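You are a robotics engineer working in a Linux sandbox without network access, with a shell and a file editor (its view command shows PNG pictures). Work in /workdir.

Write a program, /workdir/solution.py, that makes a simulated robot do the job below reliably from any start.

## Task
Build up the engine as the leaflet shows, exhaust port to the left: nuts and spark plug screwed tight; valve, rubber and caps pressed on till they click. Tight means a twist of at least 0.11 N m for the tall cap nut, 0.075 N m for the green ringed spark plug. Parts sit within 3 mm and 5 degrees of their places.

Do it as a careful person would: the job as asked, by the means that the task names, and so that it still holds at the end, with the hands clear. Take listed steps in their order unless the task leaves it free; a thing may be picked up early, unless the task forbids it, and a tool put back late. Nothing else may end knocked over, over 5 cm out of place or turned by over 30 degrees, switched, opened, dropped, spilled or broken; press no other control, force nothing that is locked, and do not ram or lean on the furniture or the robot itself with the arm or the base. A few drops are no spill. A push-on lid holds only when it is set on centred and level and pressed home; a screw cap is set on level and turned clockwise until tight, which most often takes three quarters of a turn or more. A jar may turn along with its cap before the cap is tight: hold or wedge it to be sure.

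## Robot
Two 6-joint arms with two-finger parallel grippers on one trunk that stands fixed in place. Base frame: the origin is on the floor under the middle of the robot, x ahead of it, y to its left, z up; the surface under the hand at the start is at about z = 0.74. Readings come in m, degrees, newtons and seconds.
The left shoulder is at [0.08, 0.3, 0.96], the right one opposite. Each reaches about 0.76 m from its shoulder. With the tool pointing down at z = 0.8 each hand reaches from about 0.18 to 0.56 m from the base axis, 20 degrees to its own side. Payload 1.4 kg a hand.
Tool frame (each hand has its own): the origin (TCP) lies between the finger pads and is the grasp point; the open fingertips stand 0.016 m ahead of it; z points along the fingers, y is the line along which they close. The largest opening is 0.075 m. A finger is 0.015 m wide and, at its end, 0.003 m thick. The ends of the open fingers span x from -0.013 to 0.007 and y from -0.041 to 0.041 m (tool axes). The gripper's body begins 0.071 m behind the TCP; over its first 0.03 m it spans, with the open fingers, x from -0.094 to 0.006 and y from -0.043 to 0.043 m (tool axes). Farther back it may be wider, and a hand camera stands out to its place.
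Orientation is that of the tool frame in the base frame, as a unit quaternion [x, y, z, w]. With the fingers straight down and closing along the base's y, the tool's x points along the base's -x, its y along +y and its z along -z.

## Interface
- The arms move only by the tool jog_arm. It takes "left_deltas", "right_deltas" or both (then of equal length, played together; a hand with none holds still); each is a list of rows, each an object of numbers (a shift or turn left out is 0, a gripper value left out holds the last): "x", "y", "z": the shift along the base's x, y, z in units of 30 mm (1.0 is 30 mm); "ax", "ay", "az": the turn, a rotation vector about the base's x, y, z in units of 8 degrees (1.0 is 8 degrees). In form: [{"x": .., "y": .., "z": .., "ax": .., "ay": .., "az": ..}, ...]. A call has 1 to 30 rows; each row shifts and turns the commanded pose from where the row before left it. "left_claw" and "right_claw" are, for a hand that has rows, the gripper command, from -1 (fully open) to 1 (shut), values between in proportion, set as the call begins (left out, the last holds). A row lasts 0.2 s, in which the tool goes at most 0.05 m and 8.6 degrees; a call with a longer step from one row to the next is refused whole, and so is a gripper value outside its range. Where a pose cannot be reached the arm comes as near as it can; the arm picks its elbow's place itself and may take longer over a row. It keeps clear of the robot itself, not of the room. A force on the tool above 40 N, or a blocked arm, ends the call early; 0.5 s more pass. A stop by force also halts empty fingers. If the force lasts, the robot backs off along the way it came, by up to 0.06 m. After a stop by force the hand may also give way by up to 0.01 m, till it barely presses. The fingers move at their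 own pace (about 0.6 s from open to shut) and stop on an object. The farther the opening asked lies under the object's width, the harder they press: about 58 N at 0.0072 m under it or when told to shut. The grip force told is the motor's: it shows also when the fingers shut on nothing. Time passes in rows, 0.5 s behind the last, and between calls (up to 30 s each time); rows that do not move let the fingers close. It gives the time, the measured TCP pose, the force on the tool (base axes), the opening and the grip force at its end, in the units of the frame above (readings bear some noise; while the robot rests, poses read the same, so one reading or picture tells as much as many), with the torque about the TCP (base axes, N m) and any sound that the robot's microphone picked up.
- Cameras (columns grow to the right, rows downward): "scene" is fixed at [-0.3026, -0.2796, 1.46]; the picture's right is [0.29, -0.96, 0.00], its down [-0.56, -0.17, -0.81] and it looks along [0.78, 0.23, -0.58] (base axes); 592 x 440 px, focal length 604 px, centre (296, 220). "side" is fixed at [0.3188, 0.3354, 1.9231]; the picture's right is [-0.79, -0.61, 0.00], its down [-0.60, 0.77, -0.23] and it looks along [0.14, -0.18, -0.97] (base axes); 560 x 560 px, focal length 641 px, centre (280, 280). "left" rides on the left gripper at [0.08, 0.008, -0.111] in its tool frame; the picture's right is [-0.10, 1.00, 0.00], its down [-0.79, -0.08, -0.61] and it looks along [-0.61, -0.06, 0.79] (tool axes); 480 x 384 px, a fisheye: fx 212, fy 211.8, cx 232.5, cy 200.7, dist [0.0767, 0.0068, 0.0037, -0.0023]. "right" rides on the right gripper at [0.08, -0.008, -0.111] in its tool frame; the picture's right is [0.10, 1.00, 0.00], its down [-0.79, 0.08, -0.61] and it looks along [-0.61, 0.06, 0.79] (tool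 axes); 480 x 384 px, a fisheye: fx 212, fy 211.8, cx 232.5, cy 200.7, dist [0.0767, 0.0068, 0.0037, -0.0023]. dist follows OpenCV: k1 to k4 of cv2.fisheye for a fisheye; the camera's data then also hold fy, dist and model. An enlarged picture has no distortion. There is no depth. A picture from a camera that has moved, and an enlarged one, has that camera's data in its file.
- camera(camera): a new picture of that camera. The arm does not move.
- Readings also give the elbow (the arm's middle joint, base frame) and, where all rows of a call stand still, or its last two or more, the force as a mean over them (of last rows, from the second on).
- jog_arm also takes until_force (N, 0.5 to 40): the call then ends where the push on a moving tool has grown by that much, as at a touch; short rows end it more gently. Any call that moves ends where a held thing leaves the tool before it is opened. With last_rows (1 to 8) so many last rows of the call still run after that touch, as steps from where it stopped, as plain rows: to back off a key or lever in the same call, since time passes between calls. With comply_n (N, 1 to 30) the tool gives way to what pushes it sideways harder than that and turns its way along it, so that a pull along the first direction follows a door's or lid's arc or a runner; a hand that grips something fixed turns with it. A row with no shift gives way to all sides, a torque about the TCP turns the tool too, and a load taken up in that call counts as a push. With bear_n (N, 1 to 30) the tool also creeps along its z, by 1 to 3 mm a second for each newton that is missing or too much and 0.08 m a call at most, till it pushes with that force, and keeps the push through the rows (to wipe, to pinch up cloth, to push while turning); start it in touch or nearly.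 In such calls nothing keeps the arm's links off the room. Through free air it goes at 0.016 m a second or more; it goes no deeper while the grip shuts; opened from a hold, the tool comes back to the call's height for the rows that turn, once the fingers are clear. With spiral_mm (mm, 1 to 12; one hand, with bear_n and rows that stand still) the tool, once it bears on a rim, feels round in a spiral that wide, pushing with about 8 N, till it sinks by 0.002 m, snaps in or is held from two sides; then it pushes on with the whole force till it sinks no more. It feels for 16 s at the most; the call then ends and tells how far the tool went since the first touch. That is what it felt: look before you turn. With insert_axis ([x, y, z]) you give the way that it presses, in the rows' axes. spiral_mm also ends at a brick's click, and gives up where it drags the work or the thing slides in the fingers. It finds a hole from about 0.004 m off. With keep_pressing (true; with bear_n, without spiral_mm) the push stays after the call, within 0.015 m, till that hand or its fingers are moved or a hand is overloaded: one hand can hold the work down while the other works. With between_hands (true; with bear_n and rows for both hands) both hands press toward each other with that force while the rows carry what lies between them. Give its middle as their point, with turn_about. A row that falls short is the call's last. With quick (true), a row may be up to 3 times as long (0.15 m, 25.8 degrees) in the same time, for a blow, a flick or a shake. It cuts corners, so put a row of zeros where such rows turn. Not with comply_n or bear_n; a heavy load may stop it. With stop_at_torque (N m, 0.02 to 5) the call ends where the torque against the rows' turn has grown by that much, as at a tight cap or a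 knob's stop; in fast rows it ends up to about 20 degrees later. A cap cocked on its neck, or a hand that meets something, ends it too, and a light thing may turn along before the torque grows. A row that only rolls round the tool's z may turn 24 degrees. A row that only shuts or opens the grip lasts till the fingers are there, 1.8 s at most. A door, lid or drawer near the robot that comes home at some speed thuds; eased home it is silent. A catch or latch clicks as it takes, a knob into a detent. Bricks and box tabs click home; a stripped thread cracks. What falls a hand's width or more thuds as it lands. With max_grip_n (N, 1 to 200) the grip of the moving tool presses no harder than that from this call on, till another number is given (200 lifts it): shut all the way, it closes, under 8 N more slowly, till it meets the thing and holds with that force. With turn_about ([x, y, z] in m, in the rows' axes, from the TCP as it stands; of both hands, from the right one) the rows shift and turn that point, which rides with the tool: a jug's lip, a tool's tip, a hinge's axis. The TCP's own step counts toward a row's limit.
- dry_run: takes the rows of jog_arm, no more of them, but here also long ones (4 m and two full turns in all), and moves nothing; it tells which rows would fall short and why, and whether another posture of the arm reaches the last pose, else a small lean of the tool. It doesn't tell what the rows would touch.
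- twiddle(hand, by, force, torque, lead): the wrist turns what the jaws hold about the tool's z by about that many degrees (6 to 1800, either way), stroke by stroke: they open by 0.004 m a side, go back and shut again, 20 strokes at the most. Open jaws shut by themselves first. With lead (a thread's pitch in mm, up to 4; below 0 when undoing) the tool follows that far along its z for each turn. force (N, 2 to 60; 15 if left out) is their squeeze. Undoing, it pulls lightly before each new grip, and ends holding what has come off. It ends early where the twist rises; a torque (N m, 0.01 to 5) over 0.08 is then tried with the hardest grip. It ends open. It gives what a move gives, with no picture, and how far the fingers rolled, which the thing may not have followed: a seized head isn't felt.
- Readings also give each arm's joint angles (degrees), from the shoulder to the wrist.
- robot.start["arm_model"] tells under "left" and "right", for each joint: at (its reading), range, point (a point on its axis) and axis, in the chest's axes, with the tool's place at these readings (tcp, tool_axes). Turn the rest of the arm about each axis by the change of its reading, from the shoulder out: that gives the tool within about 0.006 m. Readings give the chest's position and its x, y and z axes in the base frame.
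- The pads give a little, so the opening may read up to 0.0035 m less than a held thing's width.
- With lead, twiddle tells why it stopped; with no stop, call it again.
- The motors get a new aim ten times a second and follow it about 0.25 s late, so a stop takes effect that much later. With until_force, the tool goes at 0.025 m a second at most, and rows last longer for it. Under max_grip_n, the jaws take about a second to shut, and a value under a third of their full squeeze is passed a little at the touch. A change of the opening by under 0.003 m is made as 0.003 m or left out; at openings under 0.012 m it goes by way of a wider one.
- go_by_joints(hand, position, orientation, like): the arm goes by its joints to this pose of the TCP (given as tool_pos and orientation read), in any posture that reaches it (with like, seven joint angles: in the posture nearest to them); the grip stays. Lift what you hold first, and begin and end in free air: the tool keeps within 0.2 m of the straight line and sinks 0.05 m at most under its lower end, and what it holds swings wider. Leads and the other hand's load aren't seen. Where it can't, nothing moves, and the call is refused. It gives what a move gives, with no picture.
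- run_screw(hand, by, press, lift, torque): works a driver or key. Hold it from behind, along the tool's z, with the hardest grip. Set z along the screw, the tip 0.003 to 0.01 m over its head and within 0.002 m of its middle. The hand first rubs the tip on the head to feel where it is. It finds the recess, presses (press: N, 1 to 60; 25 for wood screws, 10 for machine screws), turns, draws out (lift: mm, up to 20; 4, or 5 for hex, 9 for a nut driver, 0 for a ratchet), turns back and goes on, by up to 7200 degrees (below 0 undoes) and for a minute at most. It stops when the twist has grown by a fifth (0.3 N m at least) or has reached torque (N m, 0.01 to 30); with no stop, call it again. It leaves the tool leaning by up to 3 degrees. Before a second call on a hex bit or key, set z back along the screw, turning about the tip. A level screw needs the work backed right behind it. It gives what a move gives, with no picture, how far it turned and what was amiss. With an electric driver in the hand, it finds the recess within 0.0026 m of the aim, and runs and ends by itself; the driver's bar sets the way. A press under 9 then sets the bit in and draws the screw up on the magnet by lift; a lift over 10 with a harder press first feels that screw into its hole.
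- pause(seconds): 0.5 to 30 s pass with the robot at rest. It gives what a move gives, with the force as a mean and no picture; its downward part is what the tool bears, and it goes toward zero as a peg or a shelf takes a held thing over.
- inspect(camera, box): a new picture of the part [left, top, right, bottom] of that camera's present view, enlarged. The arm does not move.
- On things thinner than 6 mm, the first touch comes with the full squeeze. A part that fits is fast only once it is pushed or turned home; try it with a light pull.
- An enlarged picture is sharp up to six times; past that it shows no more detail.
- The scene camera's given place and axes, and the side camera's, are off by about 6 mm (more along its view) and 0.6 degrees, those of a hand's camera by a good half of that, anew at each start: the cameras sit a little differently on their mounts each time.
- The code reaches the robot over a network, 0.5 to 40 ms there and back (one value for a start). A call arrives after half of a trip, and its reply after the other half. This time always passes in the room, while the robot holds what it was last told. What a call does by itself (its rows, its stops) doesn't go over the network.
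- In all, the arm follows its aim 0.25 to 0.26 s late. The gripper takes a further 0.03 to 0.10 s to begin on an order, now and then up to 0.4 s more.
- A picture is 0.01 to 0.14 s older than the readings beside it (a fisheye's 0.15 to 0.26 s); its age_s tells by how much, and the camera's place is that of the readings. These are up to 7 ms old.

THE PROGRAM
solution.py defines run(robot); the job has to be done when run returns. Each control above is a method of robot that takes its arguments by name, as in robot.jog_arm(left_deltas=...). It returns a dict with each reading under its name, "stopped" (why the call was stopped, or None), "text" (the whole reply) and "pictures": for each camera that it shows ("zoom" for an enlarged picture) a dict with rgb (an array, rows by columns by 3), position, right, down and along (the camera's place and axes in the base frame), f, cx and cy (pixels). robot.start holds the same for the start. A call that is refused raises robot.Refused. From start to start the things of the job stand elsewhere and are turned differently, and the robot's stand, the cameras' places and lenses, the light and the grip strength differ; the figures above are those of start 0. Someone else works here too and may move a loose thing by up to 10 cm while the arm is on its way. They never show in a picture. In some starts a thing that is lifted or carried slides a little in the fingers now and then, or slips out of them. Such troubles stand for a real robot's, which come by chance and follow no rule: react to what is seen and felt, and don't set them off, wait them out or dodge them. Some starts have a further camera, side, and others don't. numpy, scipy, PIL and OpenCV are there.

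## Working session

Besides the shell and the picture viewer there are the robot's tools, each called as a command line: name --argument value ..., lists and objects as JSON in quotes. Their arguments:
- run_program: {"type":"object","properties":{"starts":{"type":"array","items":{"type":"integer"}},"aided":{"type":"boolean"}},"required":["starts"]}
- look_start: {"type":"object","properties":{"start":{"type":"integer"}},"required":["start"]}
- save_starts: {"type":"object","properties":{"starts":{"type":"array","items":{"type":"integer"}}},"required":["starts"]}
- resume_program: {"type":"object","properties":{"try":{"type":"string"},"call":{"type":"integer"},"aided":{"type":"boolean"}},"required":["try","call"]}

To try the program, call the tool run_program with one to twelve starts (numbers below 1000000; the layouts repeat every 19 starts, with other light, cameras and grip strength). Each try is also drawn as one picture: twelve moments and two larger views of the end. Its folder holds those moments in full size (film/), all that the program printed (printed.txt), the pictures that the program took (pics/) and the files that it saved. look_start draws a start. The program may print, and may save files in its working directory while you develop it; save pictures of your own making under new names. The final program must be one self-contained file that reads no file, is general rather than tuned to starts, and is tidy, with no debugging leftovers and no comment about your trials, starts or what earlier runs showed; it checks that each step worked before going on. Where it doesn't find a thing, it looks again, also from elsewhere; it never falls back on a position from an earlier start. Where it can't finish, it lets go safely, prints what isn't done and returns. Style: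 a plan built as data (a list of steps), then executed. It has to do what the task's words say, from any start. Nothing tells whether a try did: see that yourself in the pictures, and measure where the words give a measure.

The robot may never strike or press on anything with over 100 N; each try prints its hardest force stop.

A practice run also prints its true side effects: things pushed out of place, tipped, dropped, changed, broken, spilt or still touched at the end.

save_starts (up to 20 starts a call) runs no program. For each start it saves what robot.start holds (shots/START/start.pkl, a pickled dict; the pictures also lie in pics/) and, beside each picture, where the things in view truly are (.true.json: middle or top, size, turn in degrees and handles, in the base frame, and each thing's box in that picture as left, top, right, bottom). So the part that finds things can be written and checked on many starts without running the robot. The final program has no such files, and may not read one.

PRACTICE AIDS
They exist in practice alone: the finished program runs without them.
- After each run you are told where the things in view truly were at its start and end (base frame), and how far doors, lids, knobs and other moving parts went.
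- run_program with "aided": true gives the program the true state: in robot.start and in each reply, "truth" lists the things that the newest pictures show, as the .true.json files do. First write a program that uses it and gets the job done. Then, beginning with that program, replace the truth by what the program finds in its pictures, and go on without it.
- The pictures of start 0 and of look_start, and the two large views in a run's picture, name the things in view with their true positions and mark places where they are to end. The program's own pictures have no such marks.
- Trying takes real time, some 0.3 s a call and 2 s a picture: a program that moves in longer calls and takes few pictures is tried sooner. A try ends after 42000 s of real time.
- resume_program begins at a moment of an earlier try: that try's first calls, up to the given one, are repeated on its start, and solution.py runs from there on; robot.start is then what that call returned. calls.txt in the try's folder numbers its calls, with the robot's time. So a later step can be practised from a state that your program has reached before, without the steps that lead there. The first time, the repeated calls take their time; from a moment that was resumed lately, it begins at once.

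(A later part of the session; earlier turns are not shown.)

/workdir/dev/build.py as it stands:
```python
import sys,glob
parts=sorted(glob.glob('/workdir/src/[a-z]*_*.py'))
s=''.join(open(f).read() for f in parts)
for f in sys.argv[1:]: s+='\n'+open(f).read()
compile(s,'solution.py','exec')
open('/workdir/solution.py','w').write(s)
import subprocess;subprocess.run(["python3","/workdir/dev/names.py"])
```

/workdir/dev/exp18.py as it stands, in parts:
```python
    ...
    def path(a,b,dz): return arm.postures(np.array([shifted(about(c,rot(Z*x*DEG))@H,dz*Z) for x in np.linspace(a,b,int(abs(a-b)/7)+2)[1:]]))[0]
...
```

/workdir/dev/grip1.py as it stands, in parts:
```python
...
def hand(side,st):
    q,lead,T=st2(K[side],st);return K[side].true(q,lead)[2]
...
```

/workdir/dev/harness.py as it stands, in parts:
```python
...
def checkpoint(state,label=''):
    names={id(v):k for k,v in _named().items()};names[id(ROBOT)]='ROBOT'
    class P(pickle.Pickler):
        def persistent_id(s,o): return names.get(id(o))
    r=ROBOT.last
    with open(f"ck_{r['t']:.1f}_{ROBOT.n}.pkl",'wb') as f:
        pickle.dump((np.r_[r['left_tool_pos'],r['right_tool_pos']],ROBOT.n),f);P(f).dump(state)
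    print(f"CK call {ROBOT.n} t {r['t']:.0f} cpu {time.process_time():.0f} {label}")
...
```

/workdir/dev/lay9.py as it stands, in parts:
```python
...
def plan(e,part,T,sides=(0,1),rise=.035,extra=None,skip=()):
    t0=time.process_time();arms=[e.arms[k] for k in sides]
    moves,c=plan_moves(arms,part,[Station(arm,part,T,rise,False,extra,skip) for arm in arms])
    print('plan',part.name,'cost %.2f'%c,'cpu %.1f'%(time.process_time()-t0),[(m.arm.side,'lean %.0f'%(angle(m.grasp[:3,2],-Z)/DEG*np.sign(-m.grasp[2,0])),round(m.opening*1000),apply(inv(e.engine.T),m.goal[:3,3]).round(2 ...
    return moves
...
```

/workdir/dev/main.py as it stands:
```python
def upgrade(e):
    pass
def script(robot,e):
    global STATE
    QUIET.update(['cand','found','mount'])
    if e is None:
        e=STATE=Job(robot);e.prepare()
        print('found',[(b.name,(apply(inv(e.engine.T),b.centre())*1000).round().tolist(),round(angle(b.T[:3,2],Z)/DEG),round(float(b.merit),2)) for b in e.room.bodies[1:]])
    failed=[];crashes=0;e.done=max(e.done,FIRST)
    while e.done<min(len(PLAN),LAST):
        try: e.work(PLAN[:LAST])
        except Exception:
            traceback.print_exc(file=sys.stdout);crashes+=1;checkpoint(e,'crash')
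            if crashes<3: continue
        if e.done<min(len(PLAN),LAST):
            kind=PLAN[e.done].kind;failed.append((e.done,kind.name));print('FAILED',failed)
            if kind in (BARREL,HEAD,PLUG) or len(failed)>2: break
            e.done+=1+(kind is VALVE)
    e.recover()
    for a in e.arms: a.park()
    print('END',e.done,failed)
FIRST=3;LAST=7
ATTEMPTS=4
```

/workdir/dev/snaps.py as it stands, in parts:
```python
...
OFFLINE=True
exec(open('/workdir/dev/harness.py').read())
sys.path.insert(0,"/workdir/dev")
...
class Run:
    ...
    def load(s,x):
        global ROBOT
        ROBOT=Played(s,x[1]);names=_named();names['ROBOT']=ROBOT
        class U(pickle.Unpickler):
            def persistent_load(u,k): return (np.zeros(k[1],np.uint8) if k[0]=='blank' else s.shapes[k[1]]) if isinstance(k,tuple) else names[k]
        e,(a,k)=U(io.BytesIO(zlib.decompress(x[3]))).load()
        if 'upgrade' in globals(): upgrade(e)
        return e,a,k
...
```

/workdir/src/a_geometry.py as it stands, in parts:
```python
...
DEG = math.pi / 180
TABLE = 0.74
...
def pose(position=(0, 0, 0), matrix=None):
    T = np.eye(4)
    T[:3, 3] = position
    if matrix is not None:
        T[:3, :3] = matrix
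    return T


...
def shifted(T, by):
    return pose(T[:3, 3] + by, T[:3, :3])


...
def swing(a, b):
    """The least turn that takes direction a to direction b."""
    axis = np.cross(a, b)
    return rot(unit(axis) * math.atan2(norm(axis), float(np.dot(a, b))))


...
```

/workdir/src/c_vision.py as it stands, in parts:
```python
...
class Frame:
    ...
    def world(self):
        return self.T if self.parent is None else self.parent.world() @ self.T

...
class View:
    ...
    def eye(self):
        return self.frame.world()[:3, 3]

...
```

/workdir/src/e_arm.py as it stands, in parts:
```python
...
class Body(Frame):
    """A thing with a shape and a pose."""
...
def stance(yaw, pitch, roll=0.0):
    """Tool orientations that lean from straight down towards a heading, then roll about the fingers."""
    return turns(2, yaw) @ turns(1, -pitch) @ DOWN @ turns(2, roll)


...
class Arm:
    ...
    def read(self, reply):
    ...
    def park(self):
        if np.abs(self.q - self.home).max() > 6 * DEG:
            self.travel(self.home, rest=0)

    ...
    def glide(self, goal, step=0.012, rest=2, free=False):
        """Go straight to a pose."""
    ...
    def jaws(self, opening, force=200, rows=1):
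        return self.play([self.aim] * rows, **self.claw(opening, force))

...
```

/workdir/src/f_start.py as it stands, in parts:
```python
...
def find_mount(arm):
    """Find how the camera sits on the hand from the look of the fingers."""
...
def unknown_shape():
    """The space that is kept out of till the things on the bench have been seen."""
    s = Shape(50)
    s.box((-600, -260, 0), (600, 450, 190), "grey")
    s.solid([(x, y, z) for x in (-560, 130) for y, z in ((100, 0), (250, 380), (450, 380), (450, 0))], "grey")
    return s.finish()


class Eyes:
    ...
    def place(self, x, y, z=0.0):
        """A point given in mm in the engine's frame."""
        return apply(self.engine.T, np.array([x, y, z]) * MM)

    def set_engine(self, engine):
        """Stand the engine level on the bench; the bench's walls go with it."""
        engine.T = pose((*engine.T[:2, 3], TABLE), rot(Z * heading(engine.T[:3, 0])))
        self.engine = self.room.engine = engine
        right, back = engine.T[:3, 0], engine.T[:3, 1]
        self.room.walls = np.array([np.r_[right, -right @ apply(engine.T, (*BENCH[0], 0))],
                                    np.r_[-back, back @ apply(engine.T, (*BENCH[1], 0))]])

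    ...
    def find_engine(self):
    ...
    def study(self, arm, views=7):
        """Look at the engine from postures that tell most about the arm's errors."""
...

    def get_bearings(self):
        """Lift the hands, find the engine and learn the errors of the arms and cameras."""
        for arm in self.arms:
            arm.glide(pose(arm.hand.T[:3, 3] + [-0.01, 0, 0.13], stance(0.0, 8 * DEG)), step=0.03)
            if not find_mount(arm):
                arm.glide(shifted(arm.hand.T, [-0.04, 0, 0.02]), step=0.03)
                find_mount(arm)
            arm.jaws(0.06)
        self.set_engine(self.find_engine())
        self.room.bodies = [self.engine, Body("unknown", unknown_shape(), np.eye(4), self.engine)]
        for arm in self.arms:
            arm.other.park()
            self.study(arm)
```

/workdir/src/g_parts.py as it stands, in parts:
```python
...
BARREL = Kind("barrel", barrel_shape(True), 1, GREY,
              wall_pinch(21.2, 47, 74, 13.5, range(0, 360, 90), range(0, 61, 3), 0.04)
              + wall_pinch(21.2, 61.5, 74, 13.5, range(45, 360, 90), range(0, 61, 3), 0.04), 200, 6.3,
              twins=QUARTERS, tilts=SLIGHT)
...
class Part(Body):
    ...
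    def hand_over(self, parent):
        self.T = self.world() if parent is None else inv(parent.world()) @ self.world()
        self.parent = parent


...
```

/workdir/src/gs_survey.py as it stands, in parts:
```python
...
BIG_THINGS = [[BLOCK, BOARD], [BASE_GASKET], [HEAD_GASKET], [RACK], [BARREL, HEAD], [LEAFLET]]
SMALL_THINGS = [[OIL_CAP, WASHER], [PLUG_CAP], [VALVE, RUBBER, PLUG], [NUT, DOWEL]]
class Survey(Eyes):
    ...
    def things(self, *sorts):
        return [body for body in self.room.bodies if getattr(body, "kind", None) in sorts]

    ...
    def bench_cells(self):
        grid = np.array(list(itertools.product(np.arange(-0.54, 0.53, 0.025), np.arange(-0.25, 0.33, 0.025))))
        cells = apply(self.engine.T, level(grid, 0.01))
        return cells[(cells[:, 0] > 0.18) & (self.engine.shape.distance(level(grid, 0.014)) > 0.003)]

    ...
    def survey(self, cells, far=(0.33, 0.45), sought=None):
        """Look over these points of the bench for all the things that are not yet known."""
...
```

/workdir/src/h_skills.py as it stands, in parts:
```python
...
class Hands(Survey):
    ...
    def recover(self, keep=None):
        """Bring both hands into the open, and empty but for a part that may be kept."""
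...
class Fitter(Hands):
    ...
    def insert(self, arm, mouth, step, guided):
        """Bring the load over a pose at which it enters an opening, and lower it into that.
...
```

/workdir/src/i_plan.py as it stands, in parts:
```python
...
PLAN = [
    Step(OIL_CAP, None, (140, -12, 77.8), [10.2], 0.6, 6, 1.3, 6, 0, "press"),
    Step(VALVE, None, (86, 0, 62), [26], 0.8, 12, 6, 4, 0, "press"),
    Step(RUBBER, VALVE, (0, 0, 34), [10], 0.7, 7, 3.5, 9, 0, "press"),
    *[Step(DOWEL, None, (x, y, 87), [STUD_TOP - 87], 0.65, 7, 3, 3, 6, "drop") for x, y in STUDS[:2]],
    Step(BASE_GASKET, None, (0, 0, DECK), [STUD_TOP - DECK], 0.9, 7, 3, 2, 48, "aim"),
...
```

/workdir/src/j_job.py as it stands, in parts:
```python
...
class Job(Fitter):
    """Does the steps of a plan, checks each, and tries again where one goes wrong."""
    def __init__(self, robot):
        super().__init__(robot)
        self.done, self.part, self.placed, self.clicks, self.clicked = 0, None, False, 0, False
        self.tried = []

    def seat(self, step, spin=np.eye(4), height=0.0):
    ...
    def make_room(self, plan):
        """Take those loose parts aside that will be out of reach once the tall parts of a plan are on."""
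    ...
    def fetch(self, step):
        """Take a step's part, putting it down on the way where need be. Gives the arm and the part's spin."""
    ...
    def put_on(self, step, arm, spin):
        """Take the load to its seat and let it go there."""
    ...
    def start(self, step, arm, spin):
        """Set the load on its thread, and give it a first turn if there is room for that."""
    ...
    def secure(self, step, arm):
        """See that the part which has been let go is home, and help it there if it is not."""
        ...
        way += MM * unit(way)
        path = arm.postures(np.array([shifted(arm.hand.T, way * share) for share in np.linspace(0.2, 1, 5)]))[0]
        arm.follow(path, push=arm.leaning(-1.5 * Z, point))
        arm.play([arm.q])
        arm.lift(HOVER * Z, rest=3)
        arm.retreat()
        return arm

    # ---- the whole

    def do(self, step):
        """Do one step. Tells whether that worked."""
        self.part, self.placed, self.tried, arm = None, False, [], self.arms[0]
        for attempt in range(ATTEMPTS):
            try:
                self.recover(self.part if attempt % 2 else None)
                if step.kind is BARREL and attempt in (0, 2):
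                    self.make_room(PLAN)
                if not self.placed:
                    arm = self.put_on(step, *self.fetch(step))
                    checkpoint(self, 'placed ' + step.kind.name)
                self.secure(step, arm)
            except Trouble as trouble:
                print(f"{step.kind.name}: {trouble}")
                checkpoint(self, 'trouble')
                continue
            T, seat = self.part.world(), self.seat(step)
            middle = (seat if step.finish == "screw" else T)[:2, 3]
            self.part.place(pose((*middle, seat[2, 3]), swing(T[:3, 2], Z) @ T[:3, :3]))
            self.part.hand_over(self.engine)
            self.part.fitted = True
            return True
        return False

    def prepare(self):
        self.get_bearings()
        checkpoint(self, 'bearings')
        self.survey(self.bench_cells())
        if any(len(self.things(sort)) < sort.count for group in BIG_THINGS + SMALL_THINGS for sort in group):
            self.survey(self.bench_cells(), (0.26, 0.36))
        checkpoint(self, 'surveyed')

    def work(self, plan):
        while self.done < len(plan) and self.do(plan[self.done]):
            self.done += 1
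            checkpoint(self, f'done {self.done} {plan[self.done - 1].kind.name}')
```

```bash
cd /workdir; sed -n 1,25p src/a_geometry.py; cat > /tmp/e1.py <<'E'
import sys;sys.path.insert(0,'/workdir/dev');from sub import *
f='src/f_start.py'
cut(f,'    def get_bearings(self):',None,'''    def raise_hands(self):
        """Lift the hands, and learn how the cameras sit on them."""
        for arm in self.arms:
            arm.glide(pose(arm.hand.T[:3, 3] * [1, 1, 0] + [-0.01, 0, TABLE + 0.268], stance(0.0, 8 * DEG)), step=0.03)
            if not find_mount(arm):
                arm.glide(shifted(arm.hand.T, [-0.04, 0, 0.02]), step=0.03)
                find_mount(arm)
            arm.jaws(0.06)

    def get_bearings(self):
        """Find the engine, and learn from it the errors of the arms."""
        self.sightings = []
        self.set_engine(self.find_engine())
        self.room.bodies = [self.engine, Body("unknown", unknown_shape(), np.eye(4), self.engine)]
        for arm in self.arms:
            arm.other.park()
            self.study(arm)
''')
f='src/j_job.py'
cut(f,'    # ---- the whole',None,'''    # ---- the whole

    def persist(self, name, action, attempts):
        """Call an action till it goes through. Tells whether it did."""
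        for _ in range(attempts):
            try:
                action()
                return True
            except (Trouble, self.robot.Refused, ValueError, IndexError, cv2.error) as trouble:
                print(f"{name}: {trouble}")
                troubled(self, trouble)
        return False

    def look_round(self):
        """Find the things on the bench, with a second look from nearer if any is missing."""
        self.recover()
        self.survey(self.bench_cells())
        if any(len(self.things(sort)) < sort.count for group in BIG_THINGS + SMALL_THINGS for sort in group):
            self.survey(self.bench_cells(), (0.26, 0.36))
        checkpoint(self, 'surveyed')

    def prepare(self):
        """Get ready for the plan. Tells whether that worked."""
        return all(self.persist("getting ready", stage, 3) for stage in (self.raise_hands, self.get_bearings, self.look_round))

    def attempt(self, step):
        """Go on with a step from wherever the last attempt has left it. Every other time, the part is taken afresh."""
        self.attempts += 1
        self.recover(None if self.attempts % 2 else self.part)
        if step.kind is BARREL and self.attempts in (1, 3):
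            self.make_room(PLAN)
        if not self.placed:
            self.worker = self.put_on(step, *self.fetch(step))
            checkpoint(self, 'placed ' + step.kind.name)
        self.secure(step, self.worker)

    def do(self, step):
        """Do one step, and count its part to the engine from then on. Tells whether that worked."""
        self.part, self.placed, self.tried, self.attempts, self.worker = None, False, [], 0, self.arms[0]
        if not self.persist(step.kind.name, functools.partial(self.attempt, step), ATTEMPTS):
            return False
        T, seat = self.part.world(), self.seat(step)
        middle = (seat if step.finish == "screw" else T)[:2, 3]
        self.part.place(pose((*middle, seat[2, 3]), swing(T[:3, 2], Z) @ T[:3, :3]))
        self.part.hand_over(self.engine)
        self.part.fitted = True
        return True

    def work(self, plan):
        """Do the steps of a plan in their order, up to the first that fails."""
        while self.done < len(plan) and self.do(plan[self.done]):
            self.done += 1
            checkpoint(self, f'done {self.done} {plan[self.done - 1].kind.name}')

    def stand_clear(self):
        """Set down whatever the hands still hold, and take them out of the way."""
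        self.recover()
        for arm in self.arms:
            arm.park()


def run(robot):
    job = Job(robot)
    if job.prepare():
        job.work(PLAN)
    job.persist("standing clear", job.stand_clear, 4)
    left = [step.kind.name for step in PLAN[job.done:]]
    print(f"Not done: {', '.join(left)}." if left else "The engine is built up.")
''')
sub(f,'''        self.done, self.part, self.placed, self.clicks, self.clicked = 0, None, False, 0, False
        self.tried = []
''','''        self.done, self.attempts, self.tried = 0, 0, []
        self.part, self.worker, self.placed, self.clicks, self.clicked = None, None, False, 0, False
''')
sub('dev/harness.py','def G6(','''def troubled(e,t):
    if not isinstance(t,Trouble): traceback.print_exc(file=sys.stdout)
    checkpoint(e,'trouble' if isinstance(t,Trouble) else 'crash')
def G6(''')
sub('dev/main.py','''    e.recover()
    for a in e.arms: a.park()
''','''    e.persist('standing clear',e.stand_clear,4)
''')
sub('dev/main.py','e=STATE=Job(robot);e.prepare()','e=STATE=Job(robot);assert e.prepare()')
sub('dev/main.py','FIRST=3;LAST=7','FIRST=0;LAST=99')
sub('dev/main.py','ATTEMPTS=4','ATTEMPTS=6')
E
python3 /tmp/e1.py; cd dev; python3 - <<'E'
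exec(open('/workdir/dev/snaps.py').read())
for s in (0,5,9):
    st=pickle.load(open(f'/workdir/shots/{s}/start.pkl','rb'))
    class F: start=st
    e=Job(F);print([a.hand.T[:3,3] for a in e.arms],TABLE)
E
python3 build.py harness.py main.py
```

```text
import collections
import functools
import itertools
import math

import cv2
import numpy as np
from scipy.spatial import ConvexHull
from scipy.spatial.transform import Rotation

cv2.setNumThreads(1)

MM = 1e-3
DEG = math.pi / 180
TABLE = 0.74
X, Y, Z = np.eye(3)


class Trouble(Exception):
    """A step did not come out as it should."""


# ---------------------------------------------------------------- geometry

def unit(v):
[array([0.39, 0.3 , 0.88]), array([ 0.39, -0.3 ,  0.88])] 0.74
[array([0.4 , 0.3 , 0.88]), array([ 0.4 , -0.31,  0.88])] 0.74
[array([0.4 , 0.31, 0.88]), array([ 0.39, -0.3 ,  0.88])] 0.74
undefined SNAP in restore
unused __getattr__
unused pack
```

```bash
cd /workdir; rm -rf runs/073_start*/pics runs/074_start*/pics; cp -r src bak/src_075
```

```text
(no output)
```

run_program --starts '[78,83,85,86,87,89,94,93,88,79,90,84]'

```text
start 78: the program ran to its end; ended at 68 s after 63 calls; force stops 0; side effects: none; picture: runs/075_start78/film.png
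truly, at the start (base frame, m): base gasket middle [0.362, 0.07, 0.755], turned -90.0 degrees; copper head gasket middle [0.362, 0.19, 0.755], turned -90.0 degrees; finned barrel middle [0.56, -0.003, 0.777], turned -106.0 degrees; cylinder head middle [0.535, 0.171, 0.756], turned 133.0 degrees; hollow dowel middle [0.435, 0.264, 0.748], turned -134.0 degrees; thick washer middle [0.358, -0.075, 0.756], turned -90.0 degrees; thick washer middle [0.358, -0.125, 0.756], turned -90.0 degrees; thick washer middle [0.358, -0.175, 0.756], turned -90.0 degrees; thick washer middle [0.358, -0.225, 0.756], turned -90.0 degrees; tall cap nut middle [0.316, -0.056, 0.747], turned -10.0 degrees; tall cap nut middle [0.443, -0.1, 0.751], turned 112.0 degrees; tall cap nut middle [0.455, -0.188, 0.747], turned 177.0 degrees; tall cap nut middle [0.307, -0.313, 0.747], turned 61.0 degrees; green ringed spark plug middle [0.506, -0.37, 0.75], turned -115.0 degrees; plug cap middle [0.708, -0.264, 0.75], turned 58.0 degrees; reed valve middle [0.548, -0.42, 0.755], turned -79.0 degrees
truly, at the end (base frame, m): base gasket middle [0.362, 0.07, 0.755], turned -90.0 degrees; copper head gasket middle [0.362, 0.19, 0.755], turned -90.0 degrees; finned barrel middle [0.56, -0.003, 0.777], turned -106.0 degrees; cylinder head middle [0.535, 0.171, 0.756], turned 133.0 degrees; hollow dowel middle [0.435, 0.264, 0.748], turned -134.0 degrees; hollow dowel middle [0.602, -0.404, 0.748], turned 145.0 degrees; thick washer middle [0.358, -0.075, 0.756], turned -90.0 degrees; thick washer middle [0.358, -0.125, 0.756], turned -90.0 degrees; thick washer middle [0.358, -0.175, 0.756], turned -90.0 degrees; thick washer middle [0.358, -0.225, 0.756], turned -90.0 degrees; tall cap nut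 middle [0.316, -0.056, 0.747], turned -10.0 degrees; tall cap nut middle [0.443, -0.1, 0.751], turned 112.0 degrees; tall cap nut middle [0.455, -0.188, 0.747], turned 177.0 degrees; tall cap nut middle [0.307, -0.313, 0.747], turned 61.0 degrees; green ringed spark plug middle [0.506, -0.37, 0.75], turned -115.0 degrees; plug cap middle [0.708, -0.264, 0.75], turned 58.0 degrees
AssertionError
CK call 63 t 68 cpu 12 crash

start 83: the program ran to its end; ended at 3523 s after 2301 calls; force stops 0; side effects: none; picture: runs/075_start83/film.png
truly, at the start (base frame, m): base gasket middle [0.51, 0.216, 0.755], turned -130.0 degrees; copper head gasket middle [0.587, 0.308, 0.755], turned -130.0 degrees; finned barrel middle [0.619, 0.046, 0.777], turned -25.0 degrees; cylinder head middle [0.718, 0.178, 0.756], turned -17.0 degrees; hollow dowel middle [0.503, 0.104, 0.756], turned -8.0 degrees; hollow dowel middle [0.462, 0.028, 0.748], turned -111.0 degrees; thick washer middle [0.412, 0.118, 0.756], turned -135.0 degrees; thick washer middle [0.377, 0.083, 0.756], turned -135.0 degrees; thick washer middle [0.342, 0.047, 0.756], turned -135.0 degrees; thick washer middle [0.306, 0.012, 0.756], turned -135.0 degrees; tall cap nut middle [0.554, 0.142, 0.747], turned 17.0 degrees; tall cap nut middle [0.361, 0.144, 0.747], turned 163.0 degrees; tall cap nut middle [0.382, -0.013, 0.754], turned 96.0 degrees; tall cap nut middle [0.344, -0.076, 0.747], turned 162.0 degrees; green ringed spark plug middle [0.629, -0.266, 0.75], turned -47.0 degrees; plug cap middle [0.246, -0.113, 0.75], turned -67.0 degrees
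truly, at the end (base frame, m): base gasket middle [0.494, -0.056, 0.833], turned -135.0 degrees; copper head gasket middle [0.494, -0.056, 0.898], turned -135.0 degrees; finned barrel middle [0.502, -0.05, 0.86], turned -135.0 degrees; cylinder head middle [0.495, -0.056, 0.915], turned -134.0 degrees; hollow dowel middle [0.495, -0.016, 0.835], turned 2.0 degrees; hollow dowel middle [0.495, -0.098, 0.835], turned -56.0 degrees; thick washer middle [0.536, -0.056, 0.912], turned -79.0 degrees; thick washer middle [0.454, -0.057, 0.912], turned -62.0 degrees; thick washer middle [0.496, -0.097, 0.912], turned -67.0 degrees; thick washer middle [0.495, -0.016, 0.912], turned -54.0 degrees; tall cap nut middle [0.495, -0.016, 0.926], turned 87.0 degrees; tall cap nut middle [0.454, -0.057, 0.926], turned 48.0 degrees; tall cap nut middle [0.495, -0.098, 0.926], turned 144.0 degrees; tall cap nut middle [0.536, -0.057, 0.926], turned -166.0 degrees; green ringed spark plug middle [0.495, -0.056, 0.934], turned -135.0 degrees; plug cap middle [0.495, -0.056, 0.962], turned -142.0 degrees
CK call 2296 t 3511 cpu 327 done 19 plug cap
END 19 []

start 85: the program ran to its end; ended at 3699 s after 2363 calls; force stops 1, the hardest at 44 N; side effects: none; picture: runs/075_start85/film.png
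truly, at the start (base frame, m): base gasket middle [0.32, 0.125, 0.755], turned -105.0 degrees; copper head gasket middle [0.351, 0.241, 0.755], turned -105.0 degrees; finned barrel middle [0.511, 0.103, 0.777], turned 93.0 degrees; cylinder head middle [0.511, 0.3, 0.756], turned -16.0 degrees; hollow dowel middle [0.662, 0.052, 0.748], turned -68.0 degrees; hollow dowel middle [0.408, -0.37, 0.748], turned -119.0 degrees; thick washer middle [0.308, -0.025, 0.756], turned -90.0 degrees; thick washer middle [0.308, -0.075, 0.756], turned -90.0 degrees; thick washer middle [0.308, -0.125, 0.756], turned -90.0 degrees; thick washer middle [0.308, -0.175, 0.756], turned -90.0 degrees; tall cap nut middle [0.392, -0.057, 0.752], turned 65.0 degrees; tall cap nut middle [0.405, -0.104, 0.747], turned -170.0 degrees; tall cap nut middle [0.35, -0.125, 0.761], turned -90.0 degrees; tall cap nut middle [0.293, -0.274, 0.747], turned -171.0 degrees; green ringed spark plug middle [0.586, -0.253, 0.75], turned -114.0 degrees; plug cap middle [0.474, -0.322, 0.75], turned -133.0 degrees
truly, at the end (base frame, m): base gasket middle [0.49, -0.09, 0.833], turned 180.0 degrees; copper head gasket middle [0.49, -0.09, 0.898], turned -179.0 degrees; finned barrel middle [0.49, -0.079, 0.86], turned -90.0 degrees; cylinder head middle [0.49, -0.09, 0.915], turned -90.0 degrees; hollow dowel middle [0.519, -0.119, 0.835], turned 54.0 degrees; hollow dowel middle [0.461, -0.061, 0.835], turned -167.0 degrees; thick washer middle [0.519, -0.061, 0.912], turned -78.0 degrees; thick washer middle [0.46, -0.119, 0.912], turned -57.0 degrees; thick washer middle [0.519, -0.119, 0.912], turned -46.0 degrees; thick washer middle [0.461, -0.061, 0.912], turned -58.0 degrees; tall cap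 nut middle [0.519, -0.119, 0.926], turned -45.0 degrees; tall cap nut middle [0.519, -0.061, 0.926], turned -174.0 degrees; tall cap nut middle [0.461, -0.061, 0.926], turned -59.0 degrees; tall cap nut middle [0.461, -0.119, 0.926], turned 114.0 degrees; green ringed spark plug middle [0.49, -0.09, 0.934], turned -106.0 degrees; plug cap middle [0.49, -0.09, 0.962], turned -84.0 degrees
CK call 2360 t 3691 cpu 284 done 19 plug cap
END 19 []

start 86: the program ran to its end; ended at 3768 s after 2365 calls; force stops 0; side effects: none; picture: runs/075_start86/film.png
truly, at the start (base frame, m): base gasket middle [0.351, 0.209, 0.755], turned -95.0 degrees; copper head gasket middle [0.361, 0.328, 0.755], turned -95.0 degrees; finned barrel middle [0.516, 0.255, 0.777], turned -121.0 degrees; cylinder head middle [0.448, 0.46, 0.756], turned 27.0 degrees; hollow dowel middle [0.497, 0.128, 0.748], turned 134.0 degrees; hollow dowel middle [0.565, -0.078, 0.754], turned 74.0 degrees; thick washer middle [0.308, 0.075, 0.756], turned -90.0 degrees; thick washer middle [0.308, 0.025, 0.756], turned -90.0 degrees; thick washer middle [0.308, -0.025, 0.756], turned -90.0 degrees; thick washer middle [0.308, -0.075, 0.756], turned -90.0 degrees; tall cap nut middle [0.273, 0.164, 0.747], turned -91.0 degrees; tall cap nut middle [0.247, 0.102, 0.747], turned 90.0 degrees; tall cap nut middle [0.337, 0.004, 0.754], turned -66.0 degrees; tall cap nut middle [0.274, -0.056, 0.751], turned -85.0 degrees; green ringed spark plug middle [0.425, -0.111, 0.756], turned 81.0 degrees; plug cap middle [0.429, -0.198, 0.75], turned -112.0 degrees
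truly, at the end (base frame, m): base gasket middle [0.489, 0.011, 0.833], turned -90.0 degrees; copper head gasket middle [0.49, 0.011, 0.898], turned -90.0 degrees; finned barrel middle [0.49, 0.02, 0.86], turned -90.0 degrees; cylinder head middle [0.49, 0.011, 0.915], turned -90.0 degrees; hollow dowel middle [0.519, -0.019, 0.835], turned 179.0 degrees; hollow dowel middle [0.461, 0.039, 0.835], turned 52.0 degrees; thick washer middle [0.519, 0.039, 0.912], turned -51.0 degrees; thick washer middle [0.461, -0.019, 0.912], turned -34.0 degrees; thick washer middle [0.519, -0.018, 0.912], turned -80.0 degrees; thick washer middle [0.461, 0.039, 0.912], turned -129.0 degrees; tall cap nut middle [0.519, 0.039, 0.926], turned 9.0 degrees; tall cap nut middle [0.461, -0.019, 0.926], turned 128.0 degrees; tall cap nut middle [0.519, -0.019, 0.926], turned 70.0 degrees; tall cap nut middle [0.461, 0.039, 0.926], turned 57.0 degrees; green ringed spark plug middle [0.49, 0.011, 0.934], turned -149.0 degrees; plug cap middle [0.49, 0.011, 0.962], turned -173.0 degrees
CK call 2363 t 3761 cpu 400 done 19 plug cap
END 19 []

start 87: the program ran to its end; ended at 3502 s after 2267 calls; force stops 0; side effects: none; picture: runs/075_start87/film.png
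truly, at the start (base frame, m): base gasket middle [0.545, 0.182, 0.755], turned -135.0 degrees; copper head gasket middle [0.631, 0.266, 0.755], turned -135.0 degrees; finned barrel middle [0.638, 0.054, 0.777], turned 82.0 degrees; cylinder head middle [0.807, 0.23, 0.756], turned -84.0 degrees; hollow dowel middle [0.443, 0.21, 0.748], turned -46.0 degrees; hollow dowel middle [0.26, -0.03, 0.756], turned -85.0 degrees; thick washer middle [0.412, 0.118, 0.756], turned -135.0 degrees; thick washer middle [0.377, 0.083, 0.756], turned -135.0 degrees; thick washer middle [0.342, 0.047, 0.756], turned -135.0 degrees; thick washer middle [0.306, 0.012, 0.756], turned -135.0 degrees; tall cap nut middle [0.461, 0.061, 0.754], turned 119.0 degrees; tall cap nut middle [0.354, 0.139, 0.747], turned -13.0 degrees; tall cap nut middle [0.374, -0.022, 0.754], turned -112.0 degrees; tall cap nut middle [0.23, -0.099, 0.747], turned 80.0 degrees; green ringed spark plug middle [0.29, -0.294, 0.791], turned -121.0 degrees; plug cap middle [0.276, -0.196, 0.75], turned -126.0 degrees
truly, at the end (base frame, m): base gasket middle [0.495, -0.057, 0.833], turned -136.0 degrees; copper head gasket middle [0.494, -0.056, 0.898], turned -135.0 degrees; finned barrel middle [0.502, -0.049, 0.86], turned -136.0 degrees; cylinder head middle [0.496, -0.056, 0.915], turned -135.0 degrees; hollow dowel middle [0.495, -0.016, 0.835], turned -80.0 degrees; hollow dowel middle [0.495, -0.098, 0.835], turned -145.0 degrees; thick washer middle [0.536, -0.057, 0.912], turned -57.0 degrees; thick washer middle [0.454, -0.056, 0.912], turned -72.0 degrees; thick washer middle [0.495, -0.097, 0.912], turned -61.0 degrees; thick washer middle [0.495, -0.015, 0.912], turned 143.0 degrees;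 tall cap nut middle [0.495, -0.016, 0.926], turned 55.0 degrees; tall cap nut middle [0.536, -0.057, 0.926], turned -17.0 degrees; tall cap nut middle [0.495, -0.098, 0.926], turned 120.0 degrees; tall cap nut middle [0.454, -0.057, 0.926], turned 124.0 degrees; green ringed spark plug middle [0.496, -0.056, 0.934], turned -148.0 degrees; plug cap middle [0.496, -0.056, 0.962], turned -65.0 degrees
CK call 2264 t 3493 cpu 281 done 19 plug cap
END 19 []

start 89: the program ran to its end; ended at 3556 s after 2264 calls; force stops 1, the hardest at 44 N; side effects: none; picture: runs/075_start89/film.png
truly, at the start (base frame, m): base gasket middle [0.304, 0.174, 0.755], turned -77.0 degrees; copper head gasket middle [0.276, 0.291, 0.755], turned -77.0 degrees; finned barrel middle [0.466, 0.135, 0.777], turned 27.0 degrees; cylinder head middle [0.418, 0.378, 0.756], turned 168.0 degrees; hollow dowel middle [0.606, 0.166, 0.748], turned -130.0 degrees; hollow dowel middle [0.214, -0.06, 0.748], turned 166.0 degrees; thick washer middle [0.258, 0.025, 0.756], turned -90.0 degrees; thick washer middle [0.258, -0.025, 0.756], turned -90.0 degrees; thick washer middle [0.258, -0.075, 0.756], turned -90.0 degrees; thick washer middle [0.258, -0.125, 0.756], turned -90.0 degrees; tall cap nut middle [0.367, 0.064, 0.747], turned -84.0 degrees; tall cap nut middle [0.356, -0.118, 0.747], turned -4.0 degrees; tall cap nut middle [0.333, -0.152, 0.754], turned -129.0 degrees; tall cap nut middle [0.224, -0.168, 0.751], turned -77.0 degrees; green ringed spark plug middle [0.481, -0.411, 0.771], turned -129.0 degrees; plug cap middle [0.632, -0.34, 0.75], turned 157.0 degrees
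truly, at the end (base frame, m): base gasket middle [0.44, -0.04, 0.833], turned -90.0 degrees; copper head gasket middle [0.439, -0.04, 0.898], turned 180.0 degrees; finned barrel middle [0.44, -0.029, 0.86], turned -90.0 degrees; cylinder head middle [0.44, -0.04, 0.915], turned 89.0 degrees; hollow dowel middle [0.411, -0.011, 0.835], turned -126.0 degrees; hollow dowel middle [0.469, -0.069, 0.835], turned 101.0 degrees; thick washer middle [0.469, -0.01, 0.912], turned -67.0 degrees; thick washer middle [0.41, -0.069, 0.912], turned -152.0 degrees; thick washer middle [0.469, -0.069, 0.912], turned -163.0 degrees; thick washer middle [0.412, -0.011, 0.912], turned -40.0 degrees; tall cap nut middle [0.411, -0.011, 0.926], turned -127.0 degrees; tall cap nut middle [0.469, -0.011, 0.926], turned 98.0 degrees; tall cap nut middle [0.469, -0.069, 0.926], turned 132.0 degrees; tall cap nut middle [0.411, -0.069, 0.926], turned 118.0 degrees; green ringed spark plug middle [0.44, -0.04, 0.934], turned -76.0 degrees; plug cap middle [0.44, -0.04, 0.962], turned 149.0 degrees
CK call 2261 t 3548 cpu 322 done 19 plug cap
END 19 []

start 94: the program ran to its end; ended at 3429 s after 2209 calls; force stops 0; side effects: none; picture: runs/075_start94/film.png
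truly, at the start (base frame, m): base gasket middle [0.352, 0.232, 0.755], turned -79.0 degrees; copper head gasket middle [0.33, 0.349, 0.755], turned -79.0 degrees; finned barrel middle [0.641, -0.035, 0.777], turned -178.0 degrees; cylinder head middle [0.481, 0.403, 0.756], turned 16.0 degrees; hollow dowel middle [0.352, 0.037, 0.756], turned -62.0 degrees; thick washer middle [0.308, 0.075, 0.756], turned -90.0 degrees; thick washer middle [0.308, 0.025, 0.756], turned -90.0 degrees; thick washer middle [0.308, -0.025, 0.756], turned -90.0 degrees; thick washer middle [0.308, -0.075, 0.756], turned -90.0 degrees; tall cap nut middle [0.383, 0.042, 0.754], turned -104.0 degrees; tall cap nut middle [0.249, 0.004, 0.747], turned 149.0 degrees; tall cap nut middle [0.346, -0.243, 0.747], turned 138.0 degrees; tall cap nut middle [0.42, -0.093, 0.753], turned -128.0 degrees; green ringed spark plug middle [0.477, -0.233, 0.749], turned 71.0 degrees; plug cap middle [0.559, -0.224, 0.75], turned -36.0 degrees; reed valve middle [0.711, -0.244, 0.762], turned 76.0 degrees
truly, at the end (base frame, m): base gasket middle [0.49, 0.01, 0.833], turned -91.0 degrees; copper head gasket middle [0.489, 0.01, 0.898], turned 180.0 degrees; finned barrel middle [0.49, 0.02, 0.86], turned -90.0 degrees; cylinder head middle [0.49, 0.009, 0.915], turned -90.0 degrees; hollow dowel middle [0.519, -0.019, 0.835], turned -53.0 degrees; thick washer middle [0.461, -0.019, 0.912], turned -65.0 degrees; thick washer middle [0.519, 0.039, 0.912], turned -102.0 degrees; thick washer middle [0.519, -0.019, 0.912], turned -83.0 degrees; thick washer middle [0.461, 0.04, 0.912], turned -129.0 degrees; tall cap nut middle [0.461, 0.039, 0.926], turned 151.0 degrees; tall cap nut middle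 [0.519, 0.039, 0.926], turned 0.0 degrees; tall cap nut middle [0.461, -0.019, 0.926], turned 127.0 degrees; tall cap nut middle [0.519, -0.019, 0.926], turned 140.0 degrees; green ringed spark plug middle [0.49, 0.009, 0.934], turned 115.0 degrees; plug cap middle [0.49, 0.009, 0.962], turned -7.0 degrees; reed valve middle [0.49, -0.076, 0.824], turned 90.0 degrees
CK call 2206 t 3420 cpu 307 done 19 plug cap
END 19 []

start 93: the program ran to its end; ended at 3483 s after 2269 calls; force stops 0; side effects: none; picture: runs/075_start93/film.png
truly, at the start (base frame, m): base gasket middle [0.564, 0.176, 0.755], turned -132.0 degrees; copper head gasket middle [0.644, 0.265, 0.755], turned -132.0 degrees; finned barrel middle [0.657, 0.091, 0.777], turned -158.0 degrees; cylinder head middle [0.774, 0.239, 0.756], turned -49.0 degrees; hollow dowel middle [0.401, -0.021, 0.748], turned -176.0 degrees; hollow dowel middle [0.527, 0.095, 0.748], turned -114.0 degrees; thick washer middle [0.412, 0.118, 0.756], turned -135.0 degrees; thick washer middle [0.377, 0.083, 0.756], turned -135.0 degrees; thick washer middle [0.342, 0.047, 0.756], turned -135.0 degrees; thick washer middle [0.306, 0.012, 0.756], turned -135.0 degrees; tall cap nut middle [0.477, 0.206, 0.747], turned -99.0 degrees; tall cap nut middle [0.348, 0.102, 0.751], turned 20.0 degrees; tall cap nut middle [0.312, 0.087, 0.747], turned 65.0 degrees; tall cap nut middle [0.372, -0.077, 0.752], turned 137.0 degrees; green ringed spark plug middle [0.467, -0.225, 0.749], turned -10.0 degrees; plug cap middle [0.204, -0.087, 0.75], turned -151.0 degrees
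truly, at the end (base frame, m): base gasket middle [0.496, -0.057, 0.833], turned -135.0 degrees; copper head gasket middle [0.495, -0.056, 0.898], turned -135.0 degrees; finned barrel middle [0.503, -0.049, 0.86], turned -135.0 degrees; cylinder head middle [0.496, -0.056, 0.915], turned -135.0 degrees; hollow dowel middle [0.495, -0.098, 0.835], turned -105.0 degrees; hollow dowel middle [0.495, -0.016, 0.835], turned -99.0 degrees; thick washer middle [0.536, -0.057, 0.912], turned -74.0 degrees; thick washer middle [0.453, -0.057, 0.912], turned -63.0 degrees; thick washer middle [0.496, -0.097, 0.912], turned -61.0 degrees; thick washer middle [0.495, -0.016, 0.912], turned -46.0 degrees; tall cap nut middle [0.536, -0.057, 0.926], turned 87.0 degrees; tall cap nut middle [0.495, -0.016, 0.926], turned 30.0 degrees; tall cap nut middle [0.454, -0.057, 0.926], turned 72.0 degrees; tall cap nut middle [0.495, -0.098, 0.926], turned -178.0 degrees; green ringed spark plug middle [0.496, -0.056, 0.934], turned -137.0 degrees; plug cap middle [0.496, -0.056, 0.962], turned -117.0 degrees
CK call 2265 t 3473 cpu 294 done 19 plug cap
END 19 []

start 88: the program ran to its end; ended at 3544 s after 2248 calls; force stops 1, the hardest at 40 N; side effects: none; picture: runs/075_start88/film.png
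truly, at the start (base frame, m): base gasket middle [0.228, 0.459, 0.755], turned -92.0 degrees; copper head gasket middle [0.232, 0.579, 0.755], turned -92.0 degrees; finned barrel middle [0.387, 0.444, 0.777], turned -144.0 degrees; cylinder head middle [0.406, 0.645, 0.756], turned -53.0 degrees; hollow dowel middle [0.526, 0.463, 0.748], turned -106.0 degrees; hollow dowel middle [0.301, 0.166, 0.748], turned -42.0 degrees; thick washer middle [0.208, 0.325, 0.756], turned -90.0 degrees; thick washer middle [0.208, 0.275, 0.756], turned -90.0 degrees; thick washer middle [0.208, 0.225, 0.756], turned -90.0 degrees; thick washer middle [0.208, 0.175, 0.756], turned -90.0 degrees; tall cap nut middle [0.309, 0.323, 0.75], turned 44.0 degrees; tall cap nut middle [0.301, 0.264, 0.747], turned -36.0 degrees; tall cap nut middle [0.25, 0.225, 0.761], turned -90.0 degrees; tall cap nut middle [0.195, 0.059, 0.747], turned -110.0 degrees; green ringed spark plug middle [0.619, 0.011, 0.75], turned 100.0 degrees; plug cap middle [0.234, 0.003, 0.75], turned 139.0 degrees
truly, at the end (base frame, m): base gasket middle [0.389, 0.26, 0.833], turned -90.0 degrees; copper head gasket middle [0.39, 0.26, 0.898], turned -90.0 degrees; finned barrel middle [0.39, 0.27, 0.86], turned -90.0 degrees; cylinder head middle [0.39, 0.26, 0.915], turned -89.0 degrees; hollow dowel middle [0.419, 0.231, 0.835], turned -77.0 degrees; thick washer middle [0.36, 0.231, 0.912], turned 25.0 degrees; thick washer middle [0.419, 0.289, 0.912], turned 21.0 degrees; thick washer middle [0.361, 0.289, 0.912], turned 173.0 degrees; thick washer middle [0.419, 0.232, 0.912], turned 11.0 degrees; tall cap nut middle [0.361, 0.231, 0.926], turned 83.0 degrees; tall cap nut middle [0.419, 0.289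, 0.926], turned 8.0 degrees; tall cap nut middle [0.419, 0.231, 0.926], turned -145.0 degrees; tall cap nut middle [0.361, 0.289, 0.926], turned 85.0 degrees; green ringed spark plug middle [0.39, 0.26, 0.934], turned 120.0 degrees; plug cap middle [0.39, 0.26, 0.962], turned 146.0 degrees; reed valve middle [0.39, 0.174, 0.824], turned 90.0 degrees
CK call 2245 t 3539 cpu 339 done 19 plug cap
END 19 []

start 79: the program ran to its end; ended at 3773 s after 2530 calls; force stops 0; side effects: none; picture: runs/075_start79/film.png
truly, at the start (base frame, m): base gasket middle [0.545, 0.183, 0.755], turned -135.0 degrees; copper head gasket middle [0.629, 0.268, 0.755], turned -135.0 degrees; finned barrel middle [0.611, 0.067, 0.777], turned 57.0 degrees; cylinder head middle [0.796, 0.238, 0.756], turned 16.0 degrees; hollow dowel middle [0.53, 0.286, 0.748], turned -59.0 degrees; hollow dowel middle [0.425, -0.334, 0.748], turned -166.0 degrees; thick washer middle [0.412, 0.118, 0.756], turned -135.0 degrees; thick washer middle [0.377, 0.083, 0.756], turned -135.0 degrees; thick washer middle [0.342, 0.047, 0.756], turned -135.0 degrees; thick washer middle [0.306, 0.012, 0.756], turned -135.0 degrees; tall cap nut middle [0.476, 0.084, 0.754], turned 12.0 degrees; tall cap nut middle [0.377, 0.161, 0.747], turned -179.0 degrees; tall cap nut middle [0.371, 0.018, 0.761], turned -135.0 degrees; tall cap nut middle [0.294, 0.071, 0.747], turned 97.0 degrees; green ringed spark plug middle [0.469, -0.172, 0.756], turned -149.0 degrees; plug cap middle [0.373, -0.232, 0.75], turned 113.0 degrees
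truly, at the end (base frame, m): base gasket middle [0.494, -0.057, 0.833], turned -134.0 degrees; copper head gasket middle [0.496, -0.056, 0.898], turned -135.0 degrees; finned barrel middle [0.503, -0.049, 0.86], turned -135.0 degrees; cylinder head middle [0.495, -0.056, 0.915], turned 46.0 degrees; hollow dowel middle [0.495, -0.015, 0.835], turned -93.0 degrees; hollow dowel middle [0.495, -0.098, 0.835], turned -176.0 degrees; thick washer middle [0.536, -0.057, 0.912], turned -99.0 degrees; thick washer middle [0.453, -0.056, 0.912], turned -54.0 degrees; thick washer middle [0.495, -0.097, 0.912], turned -65.0 degrees; thick washer middle [0.495, -0.015, 0.912], turned 173.0 degrees; tall cap nut middle [0.495, -0.016, 0.926], turned 137.0 degrees; tall cap nut middle [0.536, -0.057, 0.926], turned 43.0 degrees; tall cap nut middle [0.495, -0.098, 0.926], turned -157.0 degrees; tall cap nut middle [0.454, -0.057, 0.926], turned 51.0 degrees; green ringed spark plug middle [0.495, -0.056, 0.934], turned -136.0 degrees; plug cap middle [0.495, -0.056, 0.962], turned -70.0 degrees
CK call 2527 t 3764 cpu 322 done 19 plug cap
END 19 []

start 90: the program ran to its end; ended at 3506 s after 2271 calls; force stops 0; side effects: none; picture: runs/075_start90/film.png
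truly, at the start (base frame, m): base gasket middle [0.521, 0.106, 0.755], turned -141.0 degrees; copper head gasket middle [0.615, 0.182, 0.755], turned -141.0 degrees; finned barrel middle [0.652, 0.009, 0.777], turned -103.0 degrees; cylinder head middle [0.77, 0.098, 0.756], turned 45.0 degrees; hollow dowel middle [0.677, 0.29, 0.748], turned -165.0 degrees; hollow dowel middle [0.547, -0.214, 0.748], turned 101.0 degrees; thick washer middle [0.382, 0.042, 0.756], turned -138.0 degrees; thick washer middle [0.345, 0.008, 0.756], turned -138.0 degrees; thick washer middle [0.308, -0.025, 0.756], turned -138.0 degrees; thick washer middle [0.27, -0.059, 0.756], turned -138.0 degrees; tall cap nut middle [0.583, -0.11, 0.753], turned -104.0 degrees; tall cap nut middle [0.416, -0.053, 0.746], turned -73.0 degrees; tall cap nut middle [0.39, -0.111, 0.75], turned 50.0 degrees; tall cap nut middle [0.314, -0.115, 0.754], turned 26.0 degrees; green ringed spark plug middle [0.395, -0.451, 0.749], turned -180.0 degrees; plug cap middle [0.465, -0.337, 0.75], turned -145.0 degrees
truly, at the end (base frame, m): base gasket middle [0.495, -0.128, 0.833], turned -134.0 degrees; copper head gasket middle [0.496, -0.127, 0.898], turned -135.0 degrees; finned barrel middle [0.502, -0.12, 0.86], turned -136.0 degrees; cylinder head middle [0.496, -0.127, 0.915], turned 45.0 degrees; hollow dowel middle [0.495, -0.086, 0.835], turned 178.0 degrees; hollow dowel middle [0.495, -0.168, 0.835], turned 95.0 degrees; thick washer middle [0.536, -0.127, 0.912], turned -57.0 degrees; thick washer middle [0.494, -0.086, 0.912], turned -68.0 degrees; thick washer middle [0.495, -0.169, 0.912], turned 141.0 degrees; thick washer middle [0.454, -0.128, 0.912], turned 138.0 degrees;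 tall cap nut middle [0.536, -0.127, 0.926], turned 63.0 degrees; tall cap nut middle [0.495, -0.086, 0.926], turned -150.0 degrees; tall cap nut middle [0.495, -0.168, 0.926], turned 101.0 degrees; tall cap nut middle [0.454, -0.127, 0.926], turned 55.0 degrees; green ringed spark plug middle [0.496, -0.127, 0.934], turned -136.0 degrees; plug cap middle [0.496, -0.127, 0.962], turned 135.0 degrees
CK call 2268 t 3499 cpu 296 done 19 plug cap
END 19 []

start 84: the program ran to its end; ended at 3848 s after 2412 calls; force stops 0; side effects: none; picture: runs/075_start84/film.png
truly, at the start (base frame, m): base gasket middle [0.35, 0.105, 0.755], turned -90.0 degrees; copper head gasket middle [0.35, 0.225, 0.755], turned -90.0 degrees; finned barrel middle [0.497, 0.145, 0.777], turned -171.0 degrees; cylinder head middle [0.499, 0.273, 0.756], turned 177.0 degrees; hollow dowel middle [0.404, 0.351, 0.748], turned -37.0 degrees; hollow dowel middle [0.309, -0.278, 0.748], turned -175.0 degrees; thick washer middle [0.308, -0.025, 0.756], turned -90.0 degrees; thick washer middle [0.308, -0.075, 0.756], turned -90.0 degrees; thick washer middle [0.308, -0.125, 0.756], turned -90.0 degrees; thick washer middle [0.308, -0.175, 0.756], turned -90.0 degrees; tall cap nut middle [0.375, 0.021, 0.754], turned 75.0 degrees; tall cap nut middle [0.383, -0.041, 0.754], turned 119.0 degrees; tall cap nut middle [0.399, -0.147, 0.746], turned 152.0 degrees; tall cap nut middle [0.277, -0.209, 0.746], turned -179.0 degrees; green ringed spark plug middle [0.396, -0.234, 0.749], turned 178.0 degrees; plug cap middle [0.372, -0.317, 0.75], turned -109.0 degrees
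truly, at the end (base frame, m): base gasket middle [0.49, -0.09, 0.833], turned -90.0 degrees; copper head gasket middle [0.49, -0.089, 0.898], turned -90.0 degrees; finned barrel middle [0.49, -0.08, 0.86], turned -90.0 degrees; cylinder head middle [0.49, -0.091, 0.915], turned -91.0 degrees; hollow dowel middle [0.519, -0.119, 0.835], turned 8.0 degrees; hollow dowel middle [0.461, -0.061, 0.835], turned -104.0 degrees; thick washer middle [0.519, -0.061, 0.912], turned -62.0 degrees; thick washer middle [0.461, -0.119, 0.912], turned -90.0 degrees; thick washer middle [0.519, -0.119, 0.912], turned -129.0 degrees; thick washer middle [0.461, -0.061, 0.912], turned -66.0 degrees; tall cap nut middle [0.461, -0.061, 0.926], turned 146.0 degrees; tall cap nut middle [0.519, -0.119, 0.926], turned 133.0 degrees; tall cap nut middle [0.461, -0.119, 0.926], turned -169.0 degrees; tall cap nut middle [0.519, -0.061, 0.926], turned 74.0 degrees; green ringed spark plug middle [0.49, -0.091, 0.934], turned -60.0 degrees; plug cap middle [0.49, -0.091, 0.962], turned -150.0 degrees
CK call 2408 t 3838 cpu 329 done 19 plug cap
END 19 []
```

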